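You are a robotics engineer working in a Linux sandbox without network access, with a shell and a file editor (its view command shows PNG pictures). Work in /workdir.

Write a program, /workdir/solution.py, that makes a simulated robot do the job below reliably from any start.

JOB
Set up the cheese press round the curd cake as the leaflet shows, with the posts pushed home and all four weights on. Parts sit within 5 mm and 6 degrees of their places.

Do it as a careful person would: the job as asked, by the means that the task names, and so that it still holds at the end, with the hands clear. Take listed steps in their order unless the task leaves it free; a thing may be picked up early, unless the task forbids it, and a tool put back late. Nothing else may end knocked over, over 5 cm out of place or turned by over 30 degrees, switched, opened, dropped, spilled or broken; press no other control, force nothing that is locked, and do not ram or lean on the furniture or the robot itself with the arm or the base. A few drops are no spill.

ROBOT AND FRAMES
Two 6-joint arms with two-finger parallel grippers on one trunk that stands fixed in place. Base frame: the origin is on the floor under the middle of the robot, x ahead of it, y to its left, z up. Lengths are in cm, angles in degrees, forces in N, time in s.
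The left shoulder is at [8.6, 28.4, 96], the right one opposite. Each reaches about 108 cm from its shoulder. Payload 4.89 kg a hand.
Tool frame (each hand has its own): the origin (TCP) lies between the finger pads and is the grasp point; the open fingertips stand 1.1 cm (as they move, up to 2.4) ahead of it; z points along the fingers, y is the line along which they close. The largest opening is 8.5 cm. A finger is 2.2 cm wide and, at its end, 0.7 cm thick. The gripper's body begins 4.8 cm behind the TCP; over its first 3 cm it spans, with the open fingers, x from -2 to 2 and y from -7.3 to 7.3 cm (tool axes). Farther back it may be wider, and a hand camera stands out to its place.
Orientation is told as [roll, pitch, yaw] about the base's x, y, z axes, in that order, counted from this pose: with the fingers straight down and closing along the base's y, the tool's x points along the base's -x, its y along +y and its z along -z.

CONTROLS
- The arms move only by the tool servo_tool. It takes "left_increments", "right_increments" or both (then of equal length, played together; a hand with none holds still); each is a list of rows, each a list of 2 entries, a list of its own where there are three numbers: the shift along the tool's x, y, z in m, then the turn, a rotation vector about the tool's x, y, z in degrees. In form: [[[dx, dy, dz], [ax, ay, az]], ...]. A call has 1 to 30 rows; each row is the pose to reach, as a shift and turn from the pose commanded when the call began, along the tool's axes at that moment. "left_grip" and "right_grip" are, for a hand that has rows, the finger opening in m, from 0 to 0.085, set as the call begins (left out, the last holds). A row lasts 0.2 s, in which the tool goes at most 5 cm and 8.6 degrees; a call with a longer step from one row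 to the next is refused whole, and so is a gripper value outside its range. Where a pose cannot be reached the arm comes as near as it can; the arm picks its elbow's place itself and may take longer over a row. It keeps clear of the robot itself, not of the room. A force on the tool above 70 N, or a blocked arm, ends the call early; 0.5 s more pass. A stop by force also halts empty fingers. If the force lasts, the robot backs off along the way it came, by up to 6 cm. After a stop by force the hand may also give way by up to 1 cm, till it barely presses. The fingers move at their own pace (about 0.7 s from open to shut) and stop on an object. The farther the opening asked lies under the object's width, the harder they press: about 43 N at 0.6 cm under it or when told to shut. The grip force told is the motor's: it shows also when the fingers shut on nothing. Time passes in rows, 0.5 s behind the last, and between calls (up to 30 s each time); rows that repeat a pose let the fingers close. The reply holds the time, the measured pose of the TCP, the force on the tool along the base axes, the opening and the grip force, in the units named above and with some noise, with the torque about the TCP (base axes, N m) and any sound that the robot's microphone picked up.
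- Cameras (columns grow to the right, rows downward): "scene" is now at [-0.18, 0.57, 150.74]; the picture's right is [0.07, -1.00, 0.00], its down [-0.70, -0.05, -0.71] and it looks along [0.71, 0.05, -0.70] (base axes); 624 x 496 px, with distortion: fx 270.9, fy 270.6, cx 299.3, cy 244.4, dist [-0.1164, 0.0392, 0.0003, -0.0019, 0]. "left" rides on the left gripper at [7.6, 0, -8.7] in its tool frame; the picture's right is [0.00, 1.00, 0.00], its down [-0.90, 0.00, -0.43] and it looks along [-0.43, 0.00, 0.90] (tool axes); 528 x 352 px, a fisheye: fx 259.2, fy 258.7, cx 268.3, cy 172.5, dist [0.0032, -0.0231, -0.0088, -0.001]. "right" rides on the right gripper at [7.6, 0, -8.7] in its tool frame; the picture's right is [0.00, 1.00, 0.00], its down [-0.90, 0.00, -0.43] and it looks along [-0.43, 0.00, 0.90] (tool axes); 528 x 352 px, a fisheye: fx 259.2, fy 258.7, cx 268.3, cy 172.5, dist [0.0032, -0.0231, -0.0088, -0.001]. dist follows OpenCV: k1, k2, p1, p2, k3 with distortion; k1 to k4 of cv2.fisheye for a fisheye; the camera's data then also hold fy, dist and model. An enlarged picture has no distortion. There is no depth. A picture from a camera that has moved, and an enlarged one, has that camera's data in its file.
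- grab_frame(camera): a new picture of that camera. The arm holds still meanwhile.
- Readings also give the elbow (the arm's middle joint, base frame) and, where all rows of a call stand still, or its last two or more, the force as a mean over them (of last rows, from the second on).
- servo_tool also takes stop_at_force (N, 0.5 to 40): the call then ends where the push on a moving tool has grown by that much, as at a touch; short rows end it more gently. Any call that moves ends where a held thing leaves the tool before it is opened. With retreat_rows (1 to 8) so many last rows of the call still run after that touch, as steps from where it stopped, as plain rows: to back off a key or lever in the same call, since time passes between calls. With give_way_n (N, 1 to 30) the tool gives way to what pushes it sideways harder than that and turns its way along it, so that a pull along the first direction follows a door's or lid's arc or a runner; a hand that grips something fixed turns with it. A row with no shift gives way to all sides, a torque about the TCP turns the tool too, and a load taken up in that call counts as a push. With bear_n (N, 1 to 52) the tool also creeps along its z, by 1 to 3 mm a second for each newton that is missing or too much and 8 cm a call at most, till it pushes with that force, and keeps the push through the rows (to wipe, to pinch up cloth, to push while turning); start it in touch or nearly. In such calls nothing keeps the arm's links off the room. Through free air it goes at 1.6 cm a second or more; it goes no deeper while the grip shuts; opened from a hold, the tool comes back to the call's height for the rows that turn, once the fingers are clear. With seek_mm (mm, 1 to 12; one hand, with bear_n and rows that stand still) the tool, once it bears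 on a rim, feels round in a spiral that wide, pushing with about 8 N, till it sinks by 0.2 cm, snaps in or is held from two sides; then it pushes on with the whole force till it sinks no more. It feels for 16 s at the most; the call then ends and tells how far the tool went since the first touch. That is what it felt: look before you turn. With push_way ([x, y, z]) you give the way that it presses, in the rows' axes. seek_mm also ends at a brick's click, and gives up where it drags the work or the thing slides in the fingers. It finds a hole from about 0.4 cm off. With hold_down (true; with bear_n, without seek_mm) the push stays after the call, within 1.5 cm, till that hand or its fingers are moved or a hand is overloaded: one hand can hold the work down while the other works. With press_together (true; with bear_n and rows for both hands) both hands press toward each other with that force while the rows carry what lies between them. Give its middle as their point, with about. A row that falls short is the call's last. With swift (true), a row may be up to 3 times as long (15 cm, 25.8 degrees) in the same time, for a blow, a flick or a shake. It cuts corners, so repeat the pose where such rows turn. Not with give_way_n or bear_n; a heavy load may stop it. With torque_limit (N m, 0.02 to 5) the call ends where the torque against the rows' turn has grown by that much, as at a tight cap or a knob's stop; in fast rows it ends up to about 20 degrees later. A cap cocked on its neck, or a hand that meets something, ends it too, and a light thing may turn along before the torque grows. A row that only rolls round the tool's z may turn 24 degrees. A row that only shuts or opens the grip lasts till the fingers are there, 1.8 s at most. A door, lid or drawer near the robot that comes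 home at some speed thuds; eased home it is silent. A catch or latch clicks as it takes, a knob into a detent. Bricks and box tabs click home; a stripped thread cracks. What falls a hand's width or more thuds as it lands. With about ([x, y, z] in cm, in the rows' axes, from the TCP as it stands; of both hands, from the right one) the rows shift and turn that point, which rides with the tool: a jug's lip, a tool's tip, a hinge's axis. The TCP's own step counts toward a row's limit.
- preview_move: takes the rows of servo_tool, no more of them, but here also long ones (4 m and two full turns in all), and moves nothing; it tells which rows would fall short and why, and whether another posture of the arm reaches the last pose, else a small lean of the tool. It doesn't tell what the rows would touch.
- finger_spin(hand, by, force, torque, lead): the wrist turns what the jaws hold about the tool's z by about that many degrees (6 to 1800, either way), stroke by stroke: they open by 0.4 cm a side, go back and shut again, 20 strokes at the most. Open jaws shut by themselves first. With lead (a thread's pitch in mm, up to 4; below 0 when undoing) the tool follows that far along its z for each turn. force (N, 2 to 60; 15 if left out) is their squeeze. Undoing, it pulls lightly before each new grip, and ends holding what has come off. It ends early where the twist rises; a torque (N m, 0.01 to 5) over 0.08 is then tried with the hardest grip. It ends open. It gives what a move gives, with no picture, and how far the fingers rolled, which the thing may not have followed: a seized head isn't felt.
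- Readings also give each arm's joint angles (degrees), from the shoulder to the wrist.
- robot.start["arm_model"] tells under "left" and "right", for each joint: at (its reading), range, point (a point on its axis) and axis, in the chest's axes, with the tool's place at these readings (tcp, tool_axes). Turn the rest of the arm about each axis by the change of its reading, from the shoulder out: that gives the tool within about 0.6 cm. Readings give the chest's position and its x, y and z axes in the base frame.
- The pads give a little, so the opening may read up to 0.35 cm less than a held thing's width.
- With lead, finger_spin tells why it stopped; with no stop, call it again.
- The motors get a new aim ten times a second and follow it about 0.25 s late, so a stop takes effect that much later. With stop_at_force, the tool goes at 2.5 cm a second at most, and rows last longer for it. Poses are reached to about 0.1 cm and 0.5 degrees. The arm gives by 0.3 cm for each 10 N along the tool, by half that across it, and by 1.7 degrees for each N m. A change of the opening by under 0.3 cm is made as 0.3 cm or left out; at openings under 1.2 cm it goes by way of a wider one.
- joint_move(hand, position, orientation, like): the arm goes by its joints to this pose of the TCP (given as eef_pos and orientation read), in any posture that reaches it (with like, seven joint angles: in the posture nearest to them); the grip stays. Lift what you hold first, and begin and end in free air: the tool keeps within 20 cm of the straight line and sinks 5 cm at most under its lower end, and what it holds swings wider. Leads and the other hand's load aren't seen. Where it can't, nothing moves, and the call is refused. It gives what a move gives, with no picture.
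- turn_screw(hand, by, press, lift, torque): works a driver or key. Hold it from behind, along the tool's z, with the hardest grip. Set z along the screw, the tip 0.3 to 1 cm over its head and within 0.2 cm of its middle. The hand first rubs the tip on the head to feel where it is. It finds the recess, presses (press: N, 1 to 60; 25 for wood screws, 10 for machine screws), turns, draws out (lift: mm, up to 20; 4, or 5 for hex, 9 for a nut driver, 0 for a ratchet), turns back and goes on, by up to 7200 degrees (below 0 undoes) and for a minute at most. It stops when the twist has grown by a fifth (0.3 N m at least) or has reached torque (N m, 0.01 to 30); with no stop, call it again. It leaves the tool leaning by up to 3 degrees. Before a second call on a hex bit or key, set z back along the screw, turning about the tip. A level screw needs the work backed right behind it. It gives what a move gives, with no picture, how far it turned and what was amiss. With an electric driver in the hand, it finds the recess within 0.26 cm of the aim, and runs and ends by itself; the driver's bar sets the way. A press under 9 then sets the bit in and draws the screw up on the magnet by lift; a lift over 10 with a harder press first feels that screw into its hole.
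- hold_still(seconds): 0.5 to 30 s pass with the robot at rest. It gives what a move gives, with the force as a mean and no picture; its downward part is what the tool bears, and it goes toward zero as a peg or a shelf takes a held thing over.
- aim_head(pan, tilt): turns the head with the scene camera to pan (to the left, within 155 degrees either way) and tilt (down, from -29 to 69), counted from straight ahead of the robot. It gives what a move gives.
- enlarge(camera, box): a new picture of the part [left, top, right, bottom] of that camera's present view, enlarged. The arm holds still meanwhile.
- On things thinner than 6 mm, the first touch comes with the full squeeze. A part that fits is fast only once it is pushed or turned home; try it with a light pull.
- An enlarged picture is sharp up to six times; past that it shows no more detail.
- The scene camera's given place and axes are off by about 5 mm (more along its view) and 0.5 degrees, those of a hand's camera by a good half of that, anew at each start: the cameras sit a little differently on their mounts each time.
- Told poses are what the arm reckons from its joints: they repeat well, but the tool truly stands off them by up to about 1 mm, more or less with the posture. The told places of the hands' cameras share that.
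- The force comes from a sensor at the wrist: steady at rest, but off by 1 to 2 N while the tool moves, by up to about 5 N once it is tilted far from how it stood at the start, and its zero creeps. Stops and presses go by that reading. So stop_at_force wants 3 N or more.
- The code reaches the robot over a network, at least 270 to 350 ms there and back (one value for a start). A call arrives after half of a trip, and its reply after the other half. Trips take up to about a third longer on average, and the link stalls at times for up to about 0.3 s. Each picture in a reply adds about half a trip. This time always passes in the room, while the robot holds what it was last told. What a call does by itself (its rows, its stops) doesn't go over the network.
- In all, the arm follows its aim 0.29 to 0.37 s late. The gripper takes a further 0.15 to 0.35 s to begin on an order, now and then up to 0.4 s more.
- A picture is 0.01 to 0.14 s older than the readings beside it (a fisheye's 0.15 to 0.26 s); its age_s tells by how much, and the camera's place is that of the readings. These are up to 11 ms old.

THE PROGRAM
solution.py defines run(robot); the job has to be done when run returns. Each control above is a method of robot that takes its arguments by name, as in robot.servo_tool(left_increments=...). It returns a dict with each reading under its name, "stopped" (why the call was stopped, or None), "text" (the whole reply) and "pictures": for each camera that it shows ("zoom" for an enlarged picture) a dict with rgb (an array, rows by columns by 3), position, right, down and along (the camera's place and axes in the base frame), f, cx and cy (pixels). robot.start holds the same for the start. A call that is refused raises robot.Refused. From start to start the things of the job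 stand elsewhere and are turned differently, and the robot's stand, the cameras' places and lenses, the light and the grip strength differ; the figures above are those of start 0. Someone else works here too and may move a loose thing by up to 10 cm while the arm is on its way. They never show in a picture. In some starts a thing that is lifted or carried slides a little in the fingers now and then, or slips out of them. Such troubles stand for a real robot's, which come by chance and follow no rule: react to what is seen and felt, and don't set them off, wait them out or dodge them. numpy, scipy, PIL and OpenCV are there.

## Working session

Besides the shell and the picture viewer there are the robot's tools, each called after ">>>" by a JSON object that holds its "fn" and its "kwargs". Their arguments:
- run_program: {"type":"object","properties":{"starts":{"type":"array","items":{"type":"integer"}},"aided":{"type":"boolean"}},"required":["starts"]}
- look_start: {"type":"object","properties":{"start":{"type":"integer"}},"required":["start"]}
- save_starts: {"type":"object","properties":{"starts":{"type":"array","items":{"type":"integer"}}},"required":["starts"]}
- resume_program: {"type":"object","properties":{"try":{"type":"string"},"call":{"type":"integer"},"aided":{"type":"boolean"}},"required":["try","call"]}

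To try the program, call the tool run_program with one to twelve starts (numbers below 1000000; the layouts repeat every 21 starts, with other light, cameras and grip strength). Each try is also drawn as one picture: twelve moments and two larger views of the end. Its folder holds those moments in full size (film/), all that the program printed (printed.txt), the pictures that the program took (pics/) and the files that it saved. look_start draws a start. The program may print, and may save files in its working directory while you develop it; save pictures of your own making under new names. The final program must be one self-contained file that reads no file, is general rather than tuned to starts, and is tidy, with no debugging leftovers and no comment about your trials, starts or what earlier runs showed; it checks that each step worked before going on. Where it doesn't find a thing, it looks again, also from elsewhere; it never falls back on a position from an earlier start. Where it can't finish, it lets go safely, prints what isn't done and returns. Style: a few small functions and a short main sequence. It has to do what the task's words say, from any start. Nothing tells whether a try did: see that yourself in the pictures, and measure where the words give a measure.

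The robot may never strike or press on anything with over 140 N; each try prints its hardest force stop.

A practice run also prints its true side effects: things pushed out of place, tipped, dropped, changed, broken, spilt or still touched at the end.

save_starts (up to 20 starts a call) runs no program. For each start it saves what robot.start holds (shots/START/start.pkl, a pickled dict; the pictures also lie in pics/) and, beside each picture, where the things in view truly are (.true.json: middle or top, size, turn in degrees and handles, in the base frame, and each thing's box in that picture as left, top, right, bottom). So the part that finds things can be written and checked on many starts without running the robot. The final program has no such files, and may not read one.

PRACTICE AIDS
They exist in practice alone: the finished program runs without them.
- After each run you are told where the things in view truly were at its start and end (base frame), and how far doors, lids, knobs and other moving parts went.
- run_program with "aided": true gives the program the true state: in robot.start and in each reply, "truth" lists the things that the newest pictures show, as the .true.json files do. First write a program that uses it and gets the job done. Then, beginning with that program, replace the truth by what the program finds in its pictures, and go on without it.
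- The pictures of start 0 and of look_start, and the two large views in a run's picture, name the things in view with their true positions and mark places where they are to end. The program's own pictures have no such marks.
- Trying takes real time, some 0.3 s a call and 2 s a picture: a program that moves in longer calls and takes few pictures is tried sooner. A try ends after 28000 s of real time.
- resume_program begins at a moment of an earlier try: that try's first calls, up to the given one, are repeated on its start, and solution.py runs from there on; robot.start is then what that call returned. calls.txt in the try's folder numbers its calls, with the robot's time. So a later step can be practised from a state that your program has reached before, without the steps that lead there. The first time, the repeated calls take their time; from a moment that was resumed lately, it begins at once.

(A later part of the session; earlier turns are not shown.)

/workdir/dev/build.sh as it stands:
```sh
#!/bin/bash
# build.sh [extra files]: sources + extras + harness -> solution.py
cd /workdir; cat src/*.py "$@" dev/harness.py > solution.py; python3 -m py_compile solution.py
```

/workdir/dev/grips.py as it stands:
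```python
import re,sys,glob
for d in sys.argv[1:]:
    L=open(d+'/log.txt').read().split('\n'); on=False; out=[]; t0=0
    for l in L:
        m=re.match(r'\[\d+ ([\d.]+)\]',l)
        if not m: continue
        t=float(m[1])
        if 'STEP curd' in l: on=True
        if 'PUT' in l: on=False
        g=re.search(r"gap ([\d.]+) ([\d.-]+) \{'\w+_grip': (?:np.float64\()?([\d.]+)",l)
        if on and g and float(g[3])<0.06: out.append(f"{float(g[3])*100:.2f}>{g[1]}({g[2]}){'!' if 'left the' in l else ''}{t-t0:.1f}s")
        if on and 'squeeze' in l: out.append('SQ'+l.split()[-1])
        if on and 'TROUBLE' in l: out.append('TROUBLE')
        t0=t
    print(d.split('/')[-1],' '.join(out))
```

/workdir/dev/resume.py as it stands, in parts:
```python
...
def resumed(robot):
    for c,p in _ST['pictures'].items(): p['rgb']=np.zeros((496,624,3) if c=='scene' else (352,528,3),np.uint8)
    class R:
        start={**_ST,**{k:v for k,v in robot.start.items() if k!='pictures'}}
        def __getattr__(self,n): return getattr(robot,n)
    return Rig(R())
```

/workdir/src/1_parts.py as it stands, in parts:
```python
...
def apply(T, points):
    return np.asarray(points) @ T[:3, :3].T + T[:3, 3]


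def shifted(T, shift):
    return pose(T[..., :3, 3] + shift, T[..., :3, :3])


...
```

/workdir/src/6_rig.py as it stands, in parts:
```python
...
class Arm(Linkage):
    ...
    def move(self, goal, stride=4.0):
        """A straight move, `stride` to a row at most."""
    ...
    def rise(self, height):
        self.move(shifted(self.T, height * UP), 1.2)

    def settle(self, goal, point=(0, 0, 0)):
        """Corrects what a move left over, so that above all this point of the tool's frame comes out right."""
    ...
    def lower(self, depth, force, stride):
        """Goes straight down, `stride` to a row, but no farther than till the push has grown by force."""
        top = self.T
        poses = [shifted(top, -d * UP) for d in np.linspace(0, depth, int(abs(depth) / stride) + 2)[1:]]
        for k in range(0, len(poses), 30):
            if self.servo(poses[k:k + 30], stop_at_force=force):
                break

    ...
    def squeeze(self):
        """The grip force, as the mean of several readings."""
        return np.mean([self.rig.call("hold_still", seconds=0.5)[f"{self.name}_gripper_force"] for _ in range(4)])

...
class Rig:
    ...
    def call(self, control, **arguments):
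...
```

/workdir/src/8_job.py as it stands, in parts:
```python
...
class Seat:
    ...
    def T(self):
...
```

```bash
cd /workdir && cat src/1_*.py; cat runs/052_start141/printed.txt | cut -c1-600; cat dev/harness.py
```

```text
"""Sets up the cheese press as its leaflet shows. Lengths are in cm, angles in degrees."""
import itertools

import cv2
import numpy as np
from scipy.sparse.csgraph import dijkstra
from scipy.spatial.transform import Rotation

UP = np.array([0.0, 0.0, 1.0])


class Trouble(Exception):
    """A step did not go as planned."""


# ---------------------------------------------------------------- poses

def pose(position, rotation=np.eye(3)):
    """A 4 x 4 pose; several positions or rotations give a stack of them."""
    T = np.zeros(np.broadcast_shapes(np.shape(position)[:-1], rotation.shape[:-2]) + (4, 4))
    T[..., :3, :3], T[..., :3, 3], T[..., 3, 3] = rotation, position, 1
    return T


def turn(axes, angles):
    return Rotation.from_euler(axes, angles, degrees=True).as_matrix()


def apply(T, points):
    return np.asarray(points) @ T[:3, :3].T + T[:3, 3]


def shifted(T, shift):
    return pose(T[..., :3, 3] + shift, T[..., :3, :3])


def heading(T):
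    return np.degrees(np.arctan2(T[1, 0], T[0, 0]))


def lean(T):
    return np.degrees(np.arccos(np.clip(T[2, 2], -1, 1)))


def wrap(angle, period=360.0):
    return (angle + period / 2) % period - period / 2


def unit(v):
    return v / (np.linalg.norm(v, axis=-1, keepdims=True) + 1e-12)


def circle(radius, z, count=48, centre=(0, 0)):
    a = np.linspace(0, 2 * np.pi, count, endpoint=False)
    return np.c_[centre[0] + radius * np.cos(a), centre[1] + radius * np.sin(a), np.full(count, z)]


# ---------------------------------------------------------------- the parts

class Shape:
    """A turned profile of (radius, height) corners and/or a plate with four holes.

    The origin lies under the middle. The profile runs outward, up and back inward.
    """
    CELL, FAR = 0.025, 9.0

    def __init__(self, colour, profile=(), plate=None, holes=None, studs=(), fallen_colour=None):
        self.colour, self.fallen_colour, self.plate, self.studs = colour, fallen_colour or colour, plate, studs
        self.profile = np.array(profile, float).reshape(-1, 2)
        self.holes = [(i * holes[0], j * holes[1]) for i in (-1, 1) for j in (-1, 1)] if holes else []
        self.bore = holes[2] if holes else 0
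        self.radius, self.height = self.profile.max(0) if profile else (0, plate[2])
        self.extent = np.hypot(*plate[:2]) if plate else self.radius
        if profile:
            size = np.array([self.height + 2 * self.FAR, self.radius + self.FAR]) / self.CELL
            solid = np.zeros(size.astype(int), np.uint8)
            cv2.fillPoly(solid, [np.round((self.profile + [0, self.FAR]) / self.CELL).astype(np.int32)], 1)
            outside, inside = (cv2.distanceTransform(m, cv2.DIST_L2, 0) for m in (1 - solid, solid))
            self.field = (outside - inside) * self.CELL

    def distance(self, points):
        """Signed distance of points (own frame) from the surface, up to FAR."""
        distance = np.full(points.shape[:-1], self.FAR)
        if len(self.profile):
            row = np.clip((points[..., 2] + self.FAR) / self.CELL + 0.5, 0, len(self.field) - 1)
            col = np.minimum(np.hypot(points[..., 0], points[..., 1]) / self.CELL + 0.5, self.field.shape[1] - 1)
            distance = self.field[row.astype(int), col.astype(int)]
        if self.plate:
            half = np.array(self.plate) * [1, 1, 0.5]
            beyond = np.abs(points - half * UP) - half
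            box = np.linalg.norm(np.maximum(beyond, 0), axis=-1) + np.minimum(beyond.max(-1), 0)
            distance = np.minimum(distance, box)
        for stud in self.studs:
            distance = np.minimum(distance, np.linalg.norm(points - stud, axis=-1) - 0.65)
        return distance

    def skin(self):
        """Points spread over the outside."""
        if self.plate:
            x, y, z = self.plate
            faces = itertools.product(np.linspace(-x, x, 9), np.linspace(-y, y, 8), [0, z])
            return np.vstack([list(faces), circle(self.radius, self.height, 4)])
        heights = np.linspace(0, self.height, int(self.height / 2) + 2)
        return np.vstack([circle(self.radius, z, int(4 + 3 * self.radius)) for z in heights] + [[0, 0, 0]])

    def edges(self, eye):
        """Points and tangents of the outlines and creases that face the eye (own frame)."""
        found = []

        def line(a, b):
            count = int(np.clip(np.linalg.norm(b - a) / 0.35, 2, 30))
            steps = (np.arange(count)[:, None] + 0.5) / count
            found.append((a + steps * (b - a), np.tile(unit(b - a), (count, 1))))

        sides = np.roll(self.profile, -1, 0) - self.profile
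        normals = unit(np.c_[sides[:, 1], -sides[:, 0]])
        for k, (r, z) in enumerate(self.profile):
            if r == 0:
                continue
            points = circle(r, z, 64 if r > 1.5 else 24)
            out = unit(points * [1, 1, 0])
            faces = [((n[0] * out + n[1] * UP) * (eye - points)).sum(1) > 0 for n in (normals[k - 1], normals[k])]
            crease = normals[k - 1] @ normals[k] < 0.6
            keep = (faces[0] != faces[1]) | (faces[0] & crease)
            found.append((points[keep], np.cross(UP, out)[keep]))
            if normals[k, 0] > 0.2 and np.linalg.norm(sides[k]) > 0.5:
                cosine = (r - normals[k, 1] / normals[k, 0] * (eye[2] - z)) / np.hypot(*eye[:2])
                for sign in (-1, 1) if abs(cosine) < 1 else ():
                    a = np.arctan2(eye[1], eye[0]) + sign * np.arccos(cosine)
                    line(*[np.array([p[0] * np.cos(a), p[0] * np.sin(a), p[1]])
                           for p in (self.profile[k], self.profile[k] + sides[k])])
        if self.plate:
            corners = np.array([[1, 1, 1], [-1, 1, 1], [-1, -1, 1], [1, -1, 1]]) * self.plate
            for a, b in zip(corners, np.roll(corners, -1, 0)):
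                line(a, b)
            for hole in self.holes:
                points = circle(self.bore, self.plate[2], 24, hole)
                found.append((points, np.cross(UP, unit(points - points.mean(0)))))
        return np.vstack([f[0] for f in found]), np.vstack([f[1] for f in found])


def tube(bore, radius, height):
    return [(bore, 0), (radius, 0), (radius, height), (bore, height)]


SHAPES = {
    "base": Shape("brown", plate=(8.8, 7.2, 3.2), holes=(6.6, 5.1, 0.72), studs=circle(5.5, 3.5, 4)),
    "pan": Shape("blue", [(0, 0), (5, 0), (5, 1.97), (4.7, 1.97), (4.7, 0.35), (2.93, 0.35), (2.8, 0.7), (0, 0.7)]),
    "curd": Shape("cream", [(0, 0), (2.45, 0), (2.8, 0.45), (2.8, 4.55), (2.45, 5), (0, 5)]),
    "mould": Shape("dark", tube(3.07, 3.36, 7.5), fallen_colour="white"),
    "follower": Shape("yellow", [(0, 0), (2.75, 0), (2.95, 0.2), (2.95, 1.2), (0.89, 1.2),
                                 (0.89, 3.3), (0.7, 3.6), (0, 3.6)]),
    "block": Shape("green", tube(0.98, 1.99, 5)),
    "post": Shape("amber", [(0, 0), (0.53, 0), (0.7, 0.3), (0.7, 18.4), (0.35, 19.2), (0, 19.2)]),
    "board": Shape("yellow", [(0, 1), (0.6, 1), (0.6, 11.5), (0.38, 12.2), (0, 12.2)],
                   plate=(8.8, 7.2, 1.6), holes=(6.6, 5.1, 0.77)),
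    "large weight": Shape("dark", tube(0.72, 2.79, 2.73)),
    "small weight": Shape("red", tube(0.72, 2.29, 2.09)),
    "rack": Shape("orange", plate=(5.5, 5.5, 4.5), holes=(3.0, 3.0, 0.8)),
    "leaflet": Shape("white", plate=(15.3, 21.5, 0.1)),
    "saucer": Shape("white", [(0, 0), (3.5, 0), (5.2, 0.7), (0, 0.7)]),
}
REVERSIBLE = ("curd", "mould", "block", "large weight", "small weight")


class Part:
    def __init__(self, kind, T):
        self.kind, self.shape, self.T = kind, SHAPES[kind], T
        self.squash = np.eye(4)

    @property
    def at(self):
        return self.T[:3, 3]

    @property
    def middle(self):
        return self.point(z=self.shape.height / 2)

    @property
    def lies(self):
        return 65 < lean(self.T) < 115

    @property
    def stands(self):
        return lean(self.T) < 9

    @property
    def colour(self):
        return self.shape.colour if self.stands else self.shape.fallen_colour

    @property
    def end_for_end(self):
        return self.T @ pose(self.shape.height * UP, turn("x", 180))

    def point(self, x=0.0, y=0.0, z=0.0):
        return apply(self.T, [x, y, z])

    def ends_either_way(self):
        """Gives a lying part whose ends are alike each of them for a foot in turn; any other stays as it is."""
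        yield self
        if self.lies and self.kind in REVERSIBLE:
            self.T = self.end_for_end
            yield self

    def skin(self):
        return apply(self.T, self.shape.skin())

    def distance(self, points):
        return self.shape.distance(apply(np.linalg.inv(self.T @ self.squash), points))
6.400>6.44 6.415>6.44 6.430>6.44 6.445>6.44 6.460>6.52 6.475>6.52 6.490>6.52 6.505>6.52 6.520>6.52 6.535>6.52 6.550>6.52 6.565>6.62 6.580>6.62 6.595>6.62 6.610>6.62
A5.1 5.18:1.4 5.08:1.9 5.15:1.1 5.11:1.2 5.26!:0.4 5.18:0.9 5.18:0.9 5.15:1.1 5.08:1.1 5.08:1.1
A5.0 4.97:2.6 5.0:2.0 5.11:1.5 5.0:1.4 4.97:2.0 4.97:1.9 5.0:1.4 5.08:1.0 5.0:1.5 5.08:0.9
A4.9 5.04:2.4 4.79:3.5 5.08!:1.4 4.82:2.6 5.0:1.5 5.0:1.4 4.9:2.3 5.08!:1.2 5.0!:1.0 4.93:1.6
B 5.36>5.11:1.6 5.36!>5.11:1.3 5.36>5.11:1.3 5.36>5.08:1.1 5.4>5.15:1.0 5.4>5.15:0.8 5.4>5.11:0.7 5.36>5.11:1.1 5.36>5.11:0.7 5.4>5.11:1.1

# ---- development harness
import pickle as _pk, time as _tm, traceback as _tb
_JOB=[None]; _LOG=open('log.txt','w'); _VIEWS=[]; _RIG=[None]; _N=[0]; _PICS=[0]
np.set_printoptions(precision=2,suppress=True,linewidth=200)
def log(*a):
    r=_RIG[0]; print(f"[{_N[0]} {r.reading['time_s'] if r else 0}]",*a,file=_LOG,flush=True)
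_call=Rig.call
def _call2(self,control,**kw):
    _RIG[0]=self; _N[0]+=1
    r=_call(self,control,**kw)
    if control in('enlarge','grab_frame'): _PICS[0]+=1
    if control=='servo_tool':
        h='left' if 'left_increments' in kw else 'right'
        extra={k:v for k,v in kw.items() if 'increments' not in k}
        known=('time_s','left_e','right_e','left_o','right_o','left_f','right_f','left_t','right_t','left_g','right_g','left_j','right_j','chest','head','left joints','right joints','left_mean','right_mean')
        more=[l for l in r['text'].split('\n') if not l.startswith(known)]
        log('   .',h[0],len(kw[h+'_increments']),r[h+'_eef_pos'],r[h+'_orientation'],'F',r.get(h+'_mean force',r[h+'_ft_force']),'gap',r[h+'_finger_gap'],r[h+'_gripper_force'],extra or '',more or '')
    return r
Rig.call=_call2
_look=Rig.look
def _look2(self,camera,points):
    v=_look(self,camera,points)
    import sys; f=sys._getframe(1); tag='<'.join([n for n in (g.f_code.co_name for g,_ in _tb.walk_stack(f)) if n not in ('g','<listcomp>')][:2])
    v.index=len(_VIEWS); job=globals().get('_JOB',[None])[0]
    _VIEWS.append(dict(n=_N[0],pic=_PICS[0],tag=tag,camera=camera,data={k:x for k,x in v.data.items() if k!='rgb'},mount=v.mount.copy(),balls=v.robot_balls,
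        tools={a.name:(a.T,a.gap) for a in self.arms},truth=self.reading.get('truth'),parts=[(p.kind,p.T.copy()) for p in job.parts] if job else None))
    log('   look',v.index,camera,tag,round(v.data['f']))
    return v
Rig.look=_look2
_run=run
def run(robot):
    t=_tm.process_time()
    try: _run(robot)
    except Exception: log(_tb.format_exc()); print(_tb.format_exc()[-600:])
    finally: log('END cpu',_tm.process_time()-t); _pk.dump(_VIEWS,open('views.pkl','wb'))
_NM={'press base':'base','whey pan':'pan','curd cake':'curd','cheese mould':'mould','pusher block':'block','top board':'board','press post':'post','post rack':'rack','curd saucer':'saucer'}
_TRUE={}
def report(job,parts,views,ref=None):
    T=job.rig.reading.get('truth') or []; T=T.get('things',[]) if isinstance(T,dict) else T
    def err(p):
        c=[p.point(z=(4.1 if p.kind=='base' else p.shape.height)/2)-t['centre'] for t in T if _NM.get(t['name'],t['name'])==p.kind]
        return min(c,key=np.linalg.norm) if c else None
    out=[]
    for p in parts:
        e=err(p)
        if ref and e is not None and err(ref) is not None: e=e-err(ref)
        out.append(f"{p.kind}{p.at if len(parts)>1 else ''} ev{evidence(p,views,job.parts)*100:.0f}"+(f" err{e}" if e is not None else ''))
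    return '; '.join(out)

def _wrap(cls,name,before=None,after=None):
    f=getattr(cls,name)
    def g(self,*a,**k):
        s=before(self,*a,**k) if before else None; r=None
        try:
            r=f(self,*a,**k); return r
        finally:
            if after: after(self,s,r,*a,**k)
    g.__name__=name; setattr(cls,name,g)
_LAST=[[]]
_fit=fit
def fit(fr,views,*a,**k): _LAST[0]=views; return _fit(fr,views,*a,**k)
_wrap(Bench,'__init__',after=lambda b,s,r,*a:_JOB.__setitem__(0,b))
_wrap(Trouble,'__init__',before=lambda t,m:log('TROUBLE',m))
_wrap(Job,'approach',before=lambda j,arm,p,g,r:log('STEP',p.kind,p.at,arm.name,round(180-lean(g)),'' if p.stands else f'LYING {lean(p.T):.0f}'))
_wrap(Job,'put',before=lambda j,arm,pl:log('PUT',type(pl).__name__,pl.T[:3,3]))
_wrap(Job,'move_part',after=lambda j,s,r,seat:r and log('SEATED',seat.kind,j.bench.seated[-1].at-(seat.T[:3,3] if seat.kind!='post' else j.bench.seated[-1].at),round(lean(j.bench.seated[-1].T),1)))
_wrap(Bench,'close_look',before=lambda b,arm,p:p.at.copy(),after=lambda b,s,r,arm,p:log('close_look',p.kind,p.at-s,report(b,[p],_LAST[0])))
_wrap(Bench,'measure',before=lambda b,p,g,pv:p.T.copy(),after=lambda b,s,r,p,g,pv:r is not None and log('press',p.kind,p.at-s[:3,3],'lean',p.T[:2,2]*57.3,round(r,2),[(round(a,2).item(),n) for a,n in [support(v,p,b.parts) for v in _LAST[0]] if n],report(b,[p],_LAST[0],b.one('base')),'off',(p.at-b.one('base').at)[:2]))
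_wrap(Bench,'find_standing',before=lambda b,*a,**k:(list(b.loose),b.missing(),_tm.process_time()),after=lambda b,s,r,views,*a,**k:s[1] and log('sought',k,[(p.kind,p.middle.round(1).tolist(),round(lean(p.T)),round(evidence(p,views,b.parts),2).item()) for p in b.loose if p not in s[0]],'MISSING',b.missing(),round(_tm.process_time()-s[2])))
_wrap(Bench,'survey',after=lambda b,s,r:log('table',b.table,[np.r_[np.degrees(m[:3]),m[3:]] for m in b.rig.mounts.values()]))
_wrap(Arm,'squeeze',after=lambda a,s,r:log('squeeze',a.gap,round(r,2)))
_wrap(Bench,'find_strays',before=lambda b,*a,**k:(list(b.loose),b.missing(),_tm.process_time()),after=lambda b,s,r,views,*a,**k:s[1] and log('sought heights',[(p.kind,p.middle.round(1).tolist(),round(lean(p.T)),round(evidence(p,views,b.parts),2).item()) for p in b.loose if p not in s[0]],'MISSING',b.missing(),round(_tm.process_time()-s[2])))
```

```bash
cd /workdir && python3 dev/grips.py runs/04[12]_* runs/05[01]_* | cut -c1-260; echo; awk '/STEP curd/,/SEATED curd/' runs/051_start206/log.txt | cut -c1-170
```

```text
041_start21 5.75>5.71(0.0)2.6s 5.44>5.45(0.2)1.7s SQ0.45 5.18>5.21(2.0)2.0s SQ1.3 4.94>4.95(2.7)1.8s SQ2.75
041_start22 5.75>5.74(0.2)2.7s 5.47>5.43(0.4)1.6s SQ0.43 5.16>5.21(1.5)2.0s SQ1.38 4.94>5.02(2.2)2.0s SQ2.15
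041_start25 5.75>5.72(0.0)2.8s 5.45>5.49(1.1)1.5s SQ0.9 5.16>5.2(1.1)2.1s SQ1.12 4.93>4.97(1.8)1.9s SQ2.55
041_start29 5.75>5.71(0.0)1.9s 5.44>5.43(0.9)1.6s SQ0.75 5.16>5.12(1.7)1.9s SQ1.48 4.80>4.79(4.5)2.0s SQ3.95
041_start30 5.75>5.8(0.1)2.0s 5.53>5.52(0.1)1.5s SQ0.32 5.25>5.24(1.0)1.5s SQ0.82 4.97>5.0(1.7)2.0s SQ1.7 4.73>4.72(3.6)1.8s SQ3.65
041_start31 5.75>5.74(0.1)2.0s 5.47>5.42(0.9)1.7s SQ0.78 5.15>5.21(2.0)2.1s SQ1.25 4.94>4.96(3.1)1.8s SQ2.48
042_start32 5.75>5.73(0.1)2.0s 5.46>5.45(0.1)1.6s SQ0.48 5.18>5.24(0.3)!2.0s SQ0.73 4.97>4.88(2.3)2.1s SQ2.22
042_start33 5.75>5.8(0.1)2.4s 5.53>5.47(0.7)1.6s SQ0.22 5.25>5.24(0.9)1.9s SQ1.32 4.97>5.0(2.2)1.9s SQ2.28
042_start34 5.75>5.81(0.1)2.0s 5.54>5.51(0.5)1.6s SQ0.45 5.24>5.15(2.0)1.7s SQ1.58 4.88>5.02(1.9)!1.9s SQ1.3 4.75>4.75(2.8)2.1s SQ2.55
042_start35 5.75>5.8(0.0)1.9s 5.53>5.51(0.8)1.6s SQ0.92 5.24>5.28(0.4)2.0s SQ1.27 5.01>5.04(1.7)1.8s SQ1.83 4.77>4.84(3.2)2.0s SQ2.85
042_start36 5.75>5.72(0.1)2.5s 5.45>5.44(0.6)1.6s SQ0.78 5.17>5.2(1.4)1.9s SQ1.42 4.93>4.97(2.6)1.8s SQ2.58
042_start37 5.75>5.73(0.1)2.0s 5.46>5.42(0.5)1.6s SQ0.32 5.15>5.15(0.7)1.8s SQ0.92 4.88>4.91(2.2)2.1s SQ2.25
042_start38 5.75>5.72(0.1)2.6s 5.45>5.43(0.5)1.6s SQ0.72 5.16>5.21(0.8)1.8s SQ0.78 4.94>4.97(1.7)2.0s SQ2.05
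042_start39 5.75>5.73(0.2)2.5s 5.46>5.42(0.2)1.6s SQ0.42 5.15>5.19(1.6)1.8s SQ1.15 4.92>4.99(2.4)2.1s SQ2.15
050_start118 TROUBLE 5.75>5.8(0.1)2.0s 5.53>5.52(0.6)1.5s SQ0.35 5.25>5.25(0.4)1.9s SQ1.0 4.98>4.96(2.0)1.7s SQ2.12
050_start153 5.75>5.8(0.0)2.4s 5.53>5.52(0.9)1.6s SQ0.35 5.25>5.24(0.7)2.0s SQ0.97 4.97>5.07(1.3)!2.0s SQ0.58 4.80>4.93(0.6)!2.3s SQ0.75 4.60>4.59(2.3)2.1s SQ2.2
050_start161 5.75>5.74(0.1)2.6s 5.47>5.42(0.3)1.6s SQ0.72 5.15>5.21(1.7)1.8s SQ1.48 4.94>4.96(2.2)2.1s SQ2.68
050_start179 5.75>5.73(0.6)2.6s 5.46>5.47(0.3)1.7s SQ0.45 5.20>5.24(1.0)1.8s SQ1.25 4.97>5.04(2.1)2.0s SQ2.12
050_start189 5.75>5.72(0.0)2.0s 5.45>5.43(0.2)1.6s SQ0.28 5.16>5.19(1.2)2.1s SQ1.48 4.92>4.95(2.3)1.9s SQ2.5
050_start243 TROUBLE 5.75>5.8(0.1)2.5s 5.53>5.52(0.4)1.5s SQ0.35 5.25>5.25(1.2)1.7s SQ1.12 4.98>5.12(3.1)!2.0s SQ1.9
051_start120 5.75>5.72(0.0)2.9s 5.45>5.44(0.5)1.7s SQ0.45 5.17>5.2(1.2)2.0s SQ1.35 4.93>4.96(2.3)1.8s SQ2.5
051_start126 5.75>5.71(0.1)2.6s 5.44>5.43(0.2)1.6s SQ0.52 5.16>5.21(1.3)1.8s SQ1.4 4.94>4.96(2.3)1.8s SQ2.25
051_start141 5.75>5.72(0.0)2.6s 5.45>5.47(0.6)1.5s SQ0.65 5.20>5.11(1.9)1.8s SQ1.67 4.84>5.18(3.8)!2.0s SQ1.45 4.66>4.75(1.5)!2.2s SQ1.7
051_start189 5.75>5.72(0.0)2.6s 5.45>5.43(0.6)1.5s SQ0.48 5.16>5.19(1.6)2.2s SQ1.42 4.92>4.99(2.8)2.0s SQ2.53
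051_start206 5.75>5.71(0.0)2.5s 5.44>5.45(0.9)1.7s SQ0.5 5.18>5.21(1.2)2.0s SQ0.9 4.94>4.95(1.7)1.9s SQ2.1
051_start210 5.75>5.8(0.0)2.0s 5.53>5.51(0.5)1.7s SQ0.52 5.24>5.26(1.3)2.0s SQ0.92 4.99>5.0(1.7)1.8s SQ2.35

[81 215.9] STEP curd [87.4  26.26 74.45] left 39 LYING 10
[82 223.6]    . l 17 [44.0, 47.93, 111.99] [0.0, 0.2, 43.4] F [-0.2, -0.1, -0.4] gap 8.51 0.0  
[83 228.8]    . l 21 [43.96, 48.02, 112.01] [0.1, 0.2, 176.8] F [0.1, 0.1, 0.2] gap 8.51 0.0  
[84 230.8]    . l 3 [43.96, 48.02, 112.01] [0.1, 0.2, 176.8] F [0.01, 0.05, 0.12] gap 7.33 0.1 {'left_grip': 0.073} 
[85 235.3]    . l 17 [86.47, 27.05, 85.13] [0.4, 48.3, 144.6] F [1.6, 1.0, 0.7] gap 7.33 0.0  
[86 235.3]    look 32 left close_look<approach 320
[86 235.3] close_look curd [0.06 0.02 0.  ] curd ev81
[87 237.3]    . l 2 [86.55, 26.95, 85.34] [0.4, 48.4, 144.6] F [1.6, 1.2, 0.1] gap 7.33 0.1  
[88 241.9]    . l 18 [86.56, 26.96, 78.39] [0.4, 48.4, 144.6] F [1.7, 1.0, 0.1] gap 7.33 0.0 {'stop_at_force': 6} 
[89 241.9]    look 33 left close_look<take 154
[89 241.9] close_look curd [ 0.   -0.01  0.  ] curd ev67
[90 244.4]    . l 3 [86.55, 26.96, 78.38] [0.4, 48.4, 144.6] F [1.66, 1.02, 0.26] gap 5.71 0.0 {'left_grip': 0.0575} 
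[91 246.1]    . l 3 [86.54, 26.96, 78.38] [0.4, 48.4, 144.6] F [1.59, 1.01, 0.35] gap 5.45 0.9 {'left_grip': 0.0544} 
[95 251.4] squeeze 5.45 0.5
[96 253.4]    . l 3 [86.54, 26.97, 78.39] [0.4, 48.4, 144.6] F [1.54, 0.99, 0.39] gap 5.21 1.2 {'left_grip': 0.0518} 
[100 258.9] squeeze 5.21 0.9
[101 260.8]    . l 3 [86.53, 26.97, 78.4] [0.4, 48.4, 144.6] F [1.44, 1.03, 0.55] gap 4.95 1.7 {'left_grip': 0.04939999999999999} 
[105 266.1] squeeze 4.95 2.1
[106 268.9]    . l 9 [86.56, 26.95, 85.3] [0.4, 48.3, 144.6] F [2.1, 1.0, -1.3] gap 4.95 1.5  
[106 268.9] PUT Seat [79.37  0.64 77.92]
[107 272.5]    . l 13 [78.96, 1.09, 89.01] [-0.5, 39.3, 125.5] F [1.4, 0.4, -0.7] gap 4.95 2.0  
[108 272.5]    look 34 left measure<line_up 186
[109 272.5]    look 35 right measure<line_up 1335
[110 272.5]    look 36 scene measure<line_up 1584
[110 272.5] press curd [-0.04 -0.    0.01] lean [-0.46  0.07] 0.92 [(0.98, 53), (1.0, 76), (1.0, 63)] curd ev91 off [-0.19 -0.02]
[111 276.6]    . l 5 [79.12, 1.06, 84.11] [-0.5, 39.3, 125.5] F [1.5, 0.5, -1.0] gap 4.95 1.7  
[112 276.6]    look 37 left measure<line_up 186
[113 276.6]    look 38 right measure<line_up 1373
[114 276.6]    look 39 scene measure<line_up 1586
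[114 276.6] press curd [-0.06 -0.01 -0.02] lean [-0.34  0.05] 0.92 [(0.96, 53), (1.0, 76), (1.0, 63)] curd ev91 off [-0.05 -0.06]
[115 282.8]    . l 16 [79.13, 1.12, 81.99] [-0.5, 39.4, 125.5] F [0.8, -0.7, 2.3] gap 4.95 2.3 {'stop_at_force': 4} 
[116 284.8]    . l 3 [79.09, 1.11, 81.84] [0.0, 39.1, 125.9] F [1.2, -0.01, 0.92] gap 6.67 0.0 {'left_grip': 0.066} 
[117 287.6]    . l 9 [79.1, 1.08, 88.82] [0.0, 39.1, 125.8] F [1.4, 1.3, 0.5] gap 6.67 0.0  
[118 287.6]    look 40 left measure<move_part 249
[119 287.6]    look 41 right measure<move_part 1371
[120 287.6]    look 42 scene measure<move_part 1579
[120 287.6] press curd [0.01 0.   0.01] lean [-0.26  0.1 ] 0.93 [(1.0, 64), (0.98, 87), (1.0, 80)] curd ev93 off [-0.03  0.  ]
[120 287.6] SEATED curd [-0.    0.07  0.01] 0.3
```

```bash
cd /workdir && cat > dev/e9.py <<'EOF'
def run(robot):
    rig=resumed(robot); arm=min(rig.arms,key=lambda a:a.T[2,3]); h=arm.name; T0=arm.T
    def curd(): return np.array([t['centre'] for t in rig.call('grab_frame',camera=h)['truth'] if t['name']=='curd cake'][0])
    def rel(): return apply(np.linalg.inv(arm.T),curd())
    def ask(g,n=3):
        r=rig.call('servo_tool',**{h+'_increments':[[[0,0,0],[0,0,0]]]*n,h+'_grip':g/100})
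        return f"{r[h+'_finger_gap']}{'!' if r['stopped'] else ''}"
    c0=curd(); res={}
    for k in range(8):
        for name,g in (('5.0',5.045),('5.0',5.045),('5.1',5.145)):
            ask(7); arm.settle(shifted(T0,(curd()-c0)*[1,1,0])); T=arm.T
            ask(5.7); o=ask(g); sq=arm.squeeze(); r0=rel()
            try:
                arm.rise(2.5); r1=rel()
                arm.move(shifted(arm.T,[-.6,0,0]),3); arm.move(shifted(arm.T,[.6,0,0]),3); sq2=arm.squeeze(); r2=rel()
                res.setdefault(name,[]).append(f'{o}:{sq:.1f}/{sq2:.1f} s{np.linalg.norm(r1-r0):.2f}/{np.linalg.norm(r2-r0):.2f}')
            except Trouble as t:
                res.setdefault(name,[]).append(f'{o}:{sq:.1f} T')
            arm.lower(arm.T[2,3]-T[2,3],4,.2)
    for d,v in res.items(): print(d,*v,sep=' | ')
    ask(7)
EOF
dev/build.sh dev/resume.py dev/e9.py; for d in 051_start141 050_start153 050_start243 042_start34; do echo $d; awk '/STEP curd/,/PUT/' runs/$d/log.txt | grep -E "close_look curd|left_grip|right_grip|stop_at" | cut -c1-150 | head -8; done
```

```text
051_start141
[82 218.6]    . l 3 [43.97, 48.03, 111.97] [0.0, -0.1, 151.3] F [0.6, -0.26, 0.25] gap 7.31 0.0 {'left_grip': 0.073} 
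[85 225.5] close_look curd [-0.07  0.01  0.01] curd ev85
[87 232.0]    . l 18 [98.17, 41.27, 77.94] [-0.3, 14.8, 131.8] F [0.6, -0.7, -0.6] gap 7.31 0.0 {'stop_at_force': 6} 
[88 232.0] close_look curd [-0.01 -0.01  0.  ] curd ev81
[89 234.6]    . l 3 [98.17, 41.27, 77.95] [-0.3, 14.8, 131.8] F [0.56, -0.65, -0.52] gap 5.72 0.0 {'left_grip': 0.0575} 
[90 236.1]    . l 3 [98.17, 41.27, 77.95] [-0.3, 14.8, 131.8] F [0.5, -0.7, -0.46] gap 5.47 0.6 {'left_grip': 0.05449999999999999} 
[95 243.4]    . l 3 [98.18, 41.28, 77.97] [-0.3, 14.8, 131.8] F [0.63, -0.67, -0.06] gap 5.11 1.9 {'left_grip': 0.05199999999999999} 
[100 250.8]    . l 3 [98.18, 41.17, 77.98] [-0.3, 14.8, 131.8] F [0.76, -0.73, 0.08] gap 5.18 3.8 {'left_grip': 0.0484} ['stopped in row 3 (left hand)
050_start153
[131 409.7]    . l 3 [44.0, 47.94, 111.98] [-0.1, -0.1, -137.8] F [-0.35, 0.51, 0.11] gap 7.28 0.2 {'left_grip': 0.073} 
[133 415.3] close_look curd [-0.05 -0.04  0.01] curd ev85
[135 421.9]    . l 18 [103.76, 7.29, 78.46] [-6.4, 43.9, -179.0] F [0.1, 0.9, 1.6] gap 7.28 0.1 {'stop_at_force': 6} 
[136 421.9] close_look curd [ 0.03  0.02 -0.01] curd ev85
[138 426.3]    . l 3 [103.84, 7.26, 78.39] [-6.4, 43.9, -179.0] F [-0.11, 1.15, 1.51] gap 5.8 0.0 {'left_grip': 0.0575} 
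[139 427.9]    . l 3 [103.84, 7.26, 78.39] [-6.4, 43.9, -179.0] F [-0.19, 1.28, 1.51] gap 5.52 0.9 {'left_grip': 0.055299999999999995} 
[144 435.4]    . l 3 [103.84, 7.26, 78.4] [-6.4, 43.9, -179.0] F [-0.26, 1.26, 1.66] gap 5.24 0.7 {'left_grip': 0.0525} 
[149 442.9]    . l 3 [103.86, 7.26, 78.32] [-6.4, 43.9, -179.0] F [0.12, 1.02, 1.85] gap 5.07 1.3 {'left_grip': 0.04970000000000001} ['stopped in row 
050_start243
[84 232.8]    . l 3 [43.99, 48.02, 112.03] [0.2, 0.2, -119.4] F [0.12, -0.45, 0.37] gap 7.29 0.0 {'left_grip': 0.073} 
[86 236.3] close_look curd [ 0.1   0.25 -0.  ] curd ev20
[87 240.8]    . l 15 [64.28, 29.69, 91.94] [-0.2, 39.9, -150.2] F [0.2, 0.8, -0.2] gap 7.29 0.1 {'stop_at_force': 15} 
[89 246.1]    . l 3 [44.06, 48.0, 112.01] [0.0, 0.2, -119.5] F [0.26, -0.87, 0.06] gap 8.48 0.1 {'left_grip': 0.085} 
[92 253.3]    . r 3 [43.98, -47.97, 111.99] [-0.1, -45.0, 51.8] F [-0.26, 1.11, -0.6] gap 8.53 0.0 {'right_grip': 0.085} 
[128 369.0]    . l 3 [43.99, 47.95, 112.05] [-0.1, 0.1, 173.5] F [-0.31, -0.42, 0.31] gap 7.29 0.1 {'left_grip': 0.073} 
[130 372.7] close_look curd [ 0.04 -0.12  0.  ] curd ev81
[133 380.5]    . l 18 [64.55, 24.55, 78.11] [-0.1, 38.5, 144.0] F [-0.3, 0.3, 0.5] gap 7.29 0.1 {'stop_at_force': 6} 
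042_start34
[80 217.9]    . l 3 [44.0, 47.99, 112.02] [0.2, -0.1, -98.5] F [0.26, 0.23, 0.38] gap 7.33 0.1 {'left_grip': 0.073} 
[82 222.5] close_look curd [-0.02  0.02  0.  ] curd ev81
[84 229.1]    . l 18 [91.55, 27.21, 78.59] [0.0, 27.5, -131.5] F [-1.9, -2.8, -0.9] gap 7.33 0.0 {'stop_at_force': 6} 
[85 229.1] close_look curd [-0.05 -0.01 -0.01] curd ev72
[87 233.1]    . l 3 [91.46, 27.18, 78.48] [0.0, 27.5, -131.5] F [-1.84, -3.15, -1.0] gap 5.81 0.1 {'left_grip': 0.0575} 
[88 234.7]    . l 3 [91.46, 27.18, 78.49] [0.0, 27.5, -131.5] F [-1.8, -3.16, -0.97] gap 5.51 0.5 {'left_grip': 0.05539999999999999} 
[93 241.8]    . l 3 [91.46, 27.18, 78.5] [0.0, 27.5, -131.5] F [-1.8, -3.19, -0.81] gap 5.15 2.0 {'left_grip': 0.0524} 
[98 249.2]    . l 3 [91.46, 27.18, 78.47] [-0.1, 27.5, -131.5] F [-1.99, -3.07, -0.8] gap 5.02 1.9 {'left_grip': 0.04880000000000001} ['stopped in row
```

>>> {"fn": "resume_program", "kwargs": {"try": "051_start141", "call": 88, "aided": true}}

```text
start 141: the program ran to its end; ended at 907 s after 479 calls; force stops 0; side effects: none; picture: runs/053_start141/film.png
truly, at the start (base frame, cm): press base middle [89.4, 6.7, 76.0], turned -27.0 degrees; whey pan middle [68.6, 25.0, 75.0], turned -87.0 degrees; curd cake middle [98.4, 41.1, 76.5], turned 4.0 degrees; cheese mould middle [69.8, 38.8, 77.7], turned -162.0 degrees; follower middle [66.2, 14.0, 75.8], turned -110.0 degrees; pusher block middle [71.4, -14.0, 76.5], turned -33.0 degrees; top board middle [89.9, -17.2, 80.1], turned -55.0 degrees; large weight middle [71.6, -3.5, 75.4], turned 101.0 degrees; large weight middle [65.9, -26.7, 75.4], turned -114.0 degrees; small weight middle [97.8, -39.5, 75.0], turned -60.0 degrees; small weight middle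 [88.4, -36.3, 75.0], turned -135.0 degrees; press post middle [82.9, 46.6, 84.4], turned -87.0 degrees; press post middle [88.9, 46.9, 84.4], turned -87.0 degrees; press post middle [83.2, 40.6, 84.4], turned -87.0 degrees; press post middle [89.2, 40.9, 84.4], turned -87.0 degrees
truly, at the end (base frame, cm): press base middle [89.4, 6.7, 76.0], turned -27.0 degrees; whey pan middle [89.4, 6.6, 78.2], turned -95.0 degrees; curd cake middle [98.5, 40.8, 76.5], turned 8.0 degrees; cheese mould middle [69.8, 38.8, 77.7], turned -162.0 degrees; follower middle [66.2, 14.0, 75.8], turned -110.0 degrees; pusher block middle [71.4, -14.0, 76.5], turned -33.0 degrees; top board middle [89.9, -17.2, 80.1], turned -55.0 degrees; large weight middle [71.6, -3.5, 75.4], turned 101.0 degrees; large weight middle [65.9, -26.7, 75.4], turned -114.0 degrees; small weight middle [97.8, -39.5, 75.0], turned -60.0 degrees; small weight middle [88.4, -36.3, 75.0], turned -135.0 degrees; press post middle [82.9, 46.6, 84.4], turned -87.0 degrees; press post middle [88.9, 46.9, 84.4], turned -87.0 degrees; press post middle [83.2, 40.6, 84.4], turned -87.0 degrees; press post middle [89.2, 40.9, 84.4], turned -87.0 degrees; post rack middle [86.1, 43.7, 76.2], turned -87.0 degrees
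5.0 | 5.08:2.0/1.4 s0.03/0.06 | 5.18!:0.9/1.1 s0.45/1.78 | 5.08:1.0/1.1 s0.08/0.63 | 5.0:1.6/1.5 s0.05/0.04 | 5.11:1.3/1.1 s0.47/1.46 | 4.97:1.7/1.5 s0.09/0.09 | 5.11:1.3 T | 5.08:1.4/0.9 s0.04/0.45 | 5.04:1.8/1.0 s0.05/0.10 | 5.0:1.6/1.2 s0.03/0.05 | 5.08:1.2/0.9 s0.15/1.03 | 4.97:1.7/1.4 s0.07/0.01 | 4.97:1.6/1.4 s0.06/0.02 | 5.11:1.1/1.0 s0.43/1.55 | 5.0:1.7/1.4 s0.07/0.07 | 4.97:2.0/1.6 s0.02/0.05
5.1 | 5.04:1.2/1.2 s0.11/0.09 | 5.04:1.4/0.9 s0.06/0.05 | 5.15:0.8/0.8 s1.34/2.47 | 5.18:0.9 T | 5.15:1.1 T | 5.15:0.7/0.8 s0.87/2.47 | 5.11:1.1/1.2 s0.38/2.08 | 5.18:0.9/0.8 s1.24/2.51
```

```bash
cd /workdir; sed -i "s/(('5.0',5.045),('5.0',5.045),('5.1',5.145))/(('5.0',5.045),('5.0',5.045),('4.9',4.945))/; s/range(8)/range(6)/" dev/e9.py && dev/build.sh dev/resume.py dev/e9.py; awk '/STEP curd/,/PUT/' runs/050_start243/log.txt | tail -22 | cut -c1-120 | grep -v look; grep -E "^ *(13[3-8]) " runs/050_start153/calls.txt | cut -c1-100
```

```text
[125 350.9] sought heights [('curd', [64.9, 24.4, 76.5], 1, 0.93)] MISSING [] 6
[125 350.9] STEP curd [64.87 24.45 74.05] left 39 
[126 361.9]    . l 17 [43.98, 48.04, 111.95] [0.0, 0.3, 42.5] F [-0.5, 0.1, 0.7] gap 8.48 0.1  
[127 367.1]    . l 21 [44.0, 47.96, 112.05] [-0.1, 0.1, 173.6] F [-0.3, -0.5, 0.4] gap 8.48 0.1  
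[128 369.0]    . l 3 [43.99, 47.95, 112.05] [-0.1, 0.1, 173.5] F [-0.31, -0.42, 0.31] gap 7.29 0.1 {'left_grip': 0.073} 
[129 372.7]    . l 14 [64.62, 24.8, 85.06] [-0.1, 38.4, 144.0] F [-1.1, 0.8, 0.2] gap 7.29 0.1  
[131 374.6]    . l 2 [64.64, 24.6, 85.05] [-0.1, 38.5, 144.0] F [-0.5, 0.3, -0.1] gap 7.29 0.0  
[132 376.0]    . l 2 [64.53, 24.59, 85.05] [-0.1, 38.5, 144.0] F [-0.3, 0.3, -0.2] gap 7.29 0.0  
[133 380.5]    . l 18 [64.55, 24.55, 78.11] [-0.1, 38.5, 144.0] F [-0.3, 0.3, 0.5] gap 7.29 0.1 {'stop_at_force': 6} 
[135 383.0]    . l 3 [64.55, 24.55, 78.12] [-0.1, 38.5, 144.0] F [-0.33, 0.07, 0.58] gap 5.8 0.1 {'left_grip': 0.0575} 
[136 384.5]    . l 3 [64.55, 24.55, 78.13] [-0.1, 38.5, 144.0] F [-0.39, 0.08, 0.76] gap 5.52 0.4 {'left_grip': 0.055299
[140 389.9] squeeze 5.52 0.35
[141 391.6]    . l 3 [64.54, 24.56, 78.14] [-0.1, 38.5, 144.0] F [-0.58, 0.06, 1.01] gap 5.25 1.2 {'left_grip': 0.0525} 
[145 396.9] squeeze 5.25 1.12
[146 398.9]    . l 3 [64.53, 24.57, 78.06] [-0.1, 38.4, 144.0] F [-0.34, 0.11, 1.41] gap 5.12 3.1 {'left_grip': 0.049800
[150 404.2] squeeze 5.04 1.9
[151 407.0]    . l 9 [64.57, 24.55, 85.05] [-0.1, 38.4, 144.0] F [0.1, 0.4, -1.6] gap 5.04 1.8  
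[151 407.0] PUT Seat [81.51 -0.45 77.88]
133 415.7 s enlarge
134 417.3 s servo_tool
135 421.9 s servo_tool
136 422.3 s enlarge
137 423.9 s servo_tool
138 426.3 s servo_tool
```

>>> {"fn": "resume_program", "kwargs": {"try": "050_start153", "call": 137, "aided": true}}

```text
start 153: the program ran to its end; ended at 924 s after 357 calls; force stops 0; side effects: press post is still touched; picture: runs/054_start153/film.png
truly, at the start (base frame, cm): press base middle [86.4, -7.8, 76.0], turned 95.0 degrees; whey pan middle [68.2, 0.4, 75.0], turned -25.0 degrees; curd cake middle [104.2, 7.5, 76.9], turned 108.0 degrees; cheese mould middle [75.8, 12.9, 77.7], turned -159.0 degrees; follower middle [68.1, 32.0, 75.8], turned -26.0 degrees; pusher block middle [66.3, -21.5, 76.5], turned -37.0 degrees; top board middle [82.0, -33.8, 80.1], turned -170.0 degrees; large weight middle [66.0, -31.5, 75.4], turned -166.0 degrees; large weight middle [68.3, -54.2, 75.4], turned 80.0 degrees; small weight middle [76.7, -57.5, 75.0], turned -167.0 degrees; small weight middle [85.7, -56.1, 75.0], turned 165.0 degrees; press post middle [85.6, 33.8, 84.4], turned -126.0 degrees; press post middle [90.4, 30.3, 84.4], turned -126.0 degrees; press post middle [82.0, 29.0, 84.4], turned -126.0 degrees; press post middle [86.9, 25.4, 84.4], turned -126.0 degrees
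truly, at the end (base frame, cm): press base middle [86.4, -7.8, 76.0], turned 95.0 degrees; whey pan middle [86.4, -7.7, 78.2], turned -26.0 degrees; curd cake middle [105.6, 10.8, 76.5], turned 106.0 degrees; cheese mould middle [75.8, 12.9, 77.7], turned -159.0 degrees; follower middle [68.1, 32.0, 75.8], turned -26.0 degrees; pusher block middle [66.3, -21.5, 76.5], turned -37.0 degrees; top board middle [82.0, -33.8, 80.1], turned -170.0 degrees; large weight middle [66.0, -31.5, 75.4], turned -166.0 degrees; large weight middle [68.3, -54.2, 75.4], turned 80.0 degrees; small weight middle [76.7, -57.5, 75.0], turned -167.0 degrees; small weight middle [85.7, -56.1, 75.0], turned 165.0 degrees; press post middle [86.1, 34.7, 84.4], turned -119.0 degrees; press post middle [91.4, 31.8, 84.4], turned -119.0 degrees; press post middle [83.3, 29.5, 84.4], turned -119.0 degrees; press post middle [88.4, 27.1, 84.4], turned -130.0 degrees; curd saucer middle [97.4, 10.5, 74.3], turned -122.0 degrees
5.0 | 5.04:1.5/1.8 s0.02/0.09 | 5.07:1.4/0.9 s0.23/0.20 | 5.07:0.5/0.3 s1.79/2.31 | 5.12:1.2 T | 5.12:1.1/0.1 s2.53/2.50 | 5.04:1.2/0.1 s1.27/2.52 | 5.07:1.1 T | 5.07:1.1/0.1 s2.52/2.53 | 5.12:0.9 T | 5.01:1.4/0.2 s1.34/2.51 | 5.04:1.2/0.1 s2.04/2.56 | 5.01:1.6/0.6 s1.25/2.08
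4.9 | 5.04!:0.5/0.7 s0.87/2.28 | 4.93:2.0/1.1 s0.26/0.26 | 5.07!:0.9/0.3 s1.19/2.53 | 5.04:1.6/0.5 s1.81/2.56 | 5.04:1.5 T | 5.04:1.5/0.4 s1.91/2.57
```

>>> {"fn": "resume_program", "kwargs": {"try": "042_start34", "call": 86, "aided": true}}

```text
start 34: the program ran to its end; ended at 700 s after 324 calls; force stops 0; side effects: none; picture: runs/055_start34/film.png
truly, at the start (base frame, cm): press base middle [81.0, 3.2, 76.0], turned -92.0 degrees; whey pan middle [97.8, -1.2, 75.0], turned 54.0 degrees; curd cake middle [91.6, 27.3, 76.9], turned 6.0 degrees; cheese mould middle [69.3, 36.2, 77.7], turned 83.0 degrees; follower middle [69.4, -12.9, 75.8], turned 9.0 degrees; pusher block middle [71.6, 16.4, 76.5], turned 9.0 degrees; top board middle [90.5, -43.9, 80.1], turned 169.0 degrees; large weight middle [79.9, -12.1, 75.4], turned 114.0 degrees; large weight middle [62.8, -21.9, 75.4], turned 5.0 degrees; small weight middle [68.8, -42.3, 75.0], turned -103.0 degrees; small weight middle [77.6, -30.4, 75.0], turned -96.0 degrees; press post middle [84.7, 44.5, 84.4], turned -117.0 degrees; press post middle [90.0, 41.8, 84.4], turned -117.0 degrees; press post middle [82.0, 39.1, 84.4], turned -117.0 degrees; press post middle [87.3, 36.4, 84.4], turned -117.0 degrees; curd saucer middle [87.0, 22.5, 74.3], turned -78.0 degrees
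truly, at the end (base frame, cm): press base middle [81.0, 3.2, 76.0], turned -92.0 degrees; whey pan middle [81.0, 3.2, 78.2], turned 60.0 degrees; curd cake middle [91.8, 28.6, 76.8], turned 14.0 degrees; cheese mould middle [69.3, 36.2, 77.7], turned 83.0 degrees; follower middle [69.4, -12.9, 75.8], turned 9.0 degrees; pusher block middle [71.6, 16.4, 76.5], turned 9.0 degrees; top board middle [90.5, -43.9, 80.1], turned 169.0 degrees; large weight middle [79.9, -12.1, 75.4], turned 114.0 degrees; large weight middle [62.8, -21.9, 75.4], turned 5.0 degrees; small weight middle [68.8, -42.3, 75.0], turned -103.0 degrees; small weight middle [77.6, -30.4, 75.0], turned -96.0 degrees; press post middle [84.7, 44.5, 84.4], turned -117.0 degrees; press post middle [90.0, 41.8, 84.4], turned -117.0 degrees; press post middle [82.0, 39.1, 84.4], turned -117.0 degrees; press post middle [87.3, 36.4, 84.4], turned -117.0 degrees; curd saucer middle [87.0, 22.5, 74.3], turned -78.0 degrees
5.0 | 5.02:2.1/1.9 s0.08/0.05 | 5.05:1.9/1.9 s0.07/0.09 | 5.12!:0.9/0.9 s0.06/0.06 | 5.08:1.3/1.3 s0.04/0.09 | 5.08:1.4/1.4 s0.03/0.08 | 5.12:1.2/1.2 s0.03/0.04 | 5.08:0.7 T | 5.08!:0.5/0.5 s0.74/2.47 | 4.95:1.4 T | 5.08:0.8 T | 5.08:0.7/0.9 s1.27/2.53 | 4.95:0.7 T
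4.9 | 5.02:2.5/2.0 s0.03/0.08 | 5.05:1.5/1.5 s0.03/0.09 | 5.02!:0.9/1.0 s0.09/0.06 | 5.02:0.8/0.7 s0.56/2.28 | 4.88:1.5/1.2 s0.09/0.07 | 5.02:0.9 T
```

```bash
cd /workdir; cat > dev/e10.py <<'EOF'
def run(robot):
    rig=resumed(robot); arm=min(rig.arms,key=lambda a:a.T[2,3]); h=arm.name; T0=arm.T
    def curd(): return np.array([t['centre'] for t in rig.call('grab_frame',camera=h)['truth'] if t['name']=='curd cake'][0])
    def ask(g,n=3):
        r=rig.call('servo_tool',**{h+'_increments':[[[0,0,0],[0,0,0]]]*n,h+'_grip':g/100})
        return f"{r[h+'_finger_gap']}{'!' if r['stopped'] else ''}"
    c0=curd(); out=[]
    for g in np.arange(6.42,6.48,.01):
        ask(7.3); out.append(f"{g:.2f}>{ask(g)}")
    print(*out); out=[]
    for d in np.arange(.14,.28,.02):
        o=[]
        for s in (6.6,6.7,6.8):
            ask(7.5); ask(s); g=arm.gap; ask(g-d); o.append(f"{g-arm.gap:.2f}")
        out.append(f"{d:.2f}:"+'/'.join(o))
    print(*out); out=[]
    for k in range(16):
        ask(6.6); arm.settle(shifted(T0,(curd()-c0)*[1,1,0]))
        ask(5.7); o=[ask(5.225)]; s=arm.squeeze(); o.append(ask(arm.gap-.24))
        out.append('>'.join(o)+f':{s:.1f}/{arm.squeeze():.1f}')
    print(*out)
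    ask(7)
EOF
dev/build.sh dev/resume.py dev/e10.py
```

```text
(no output)
```

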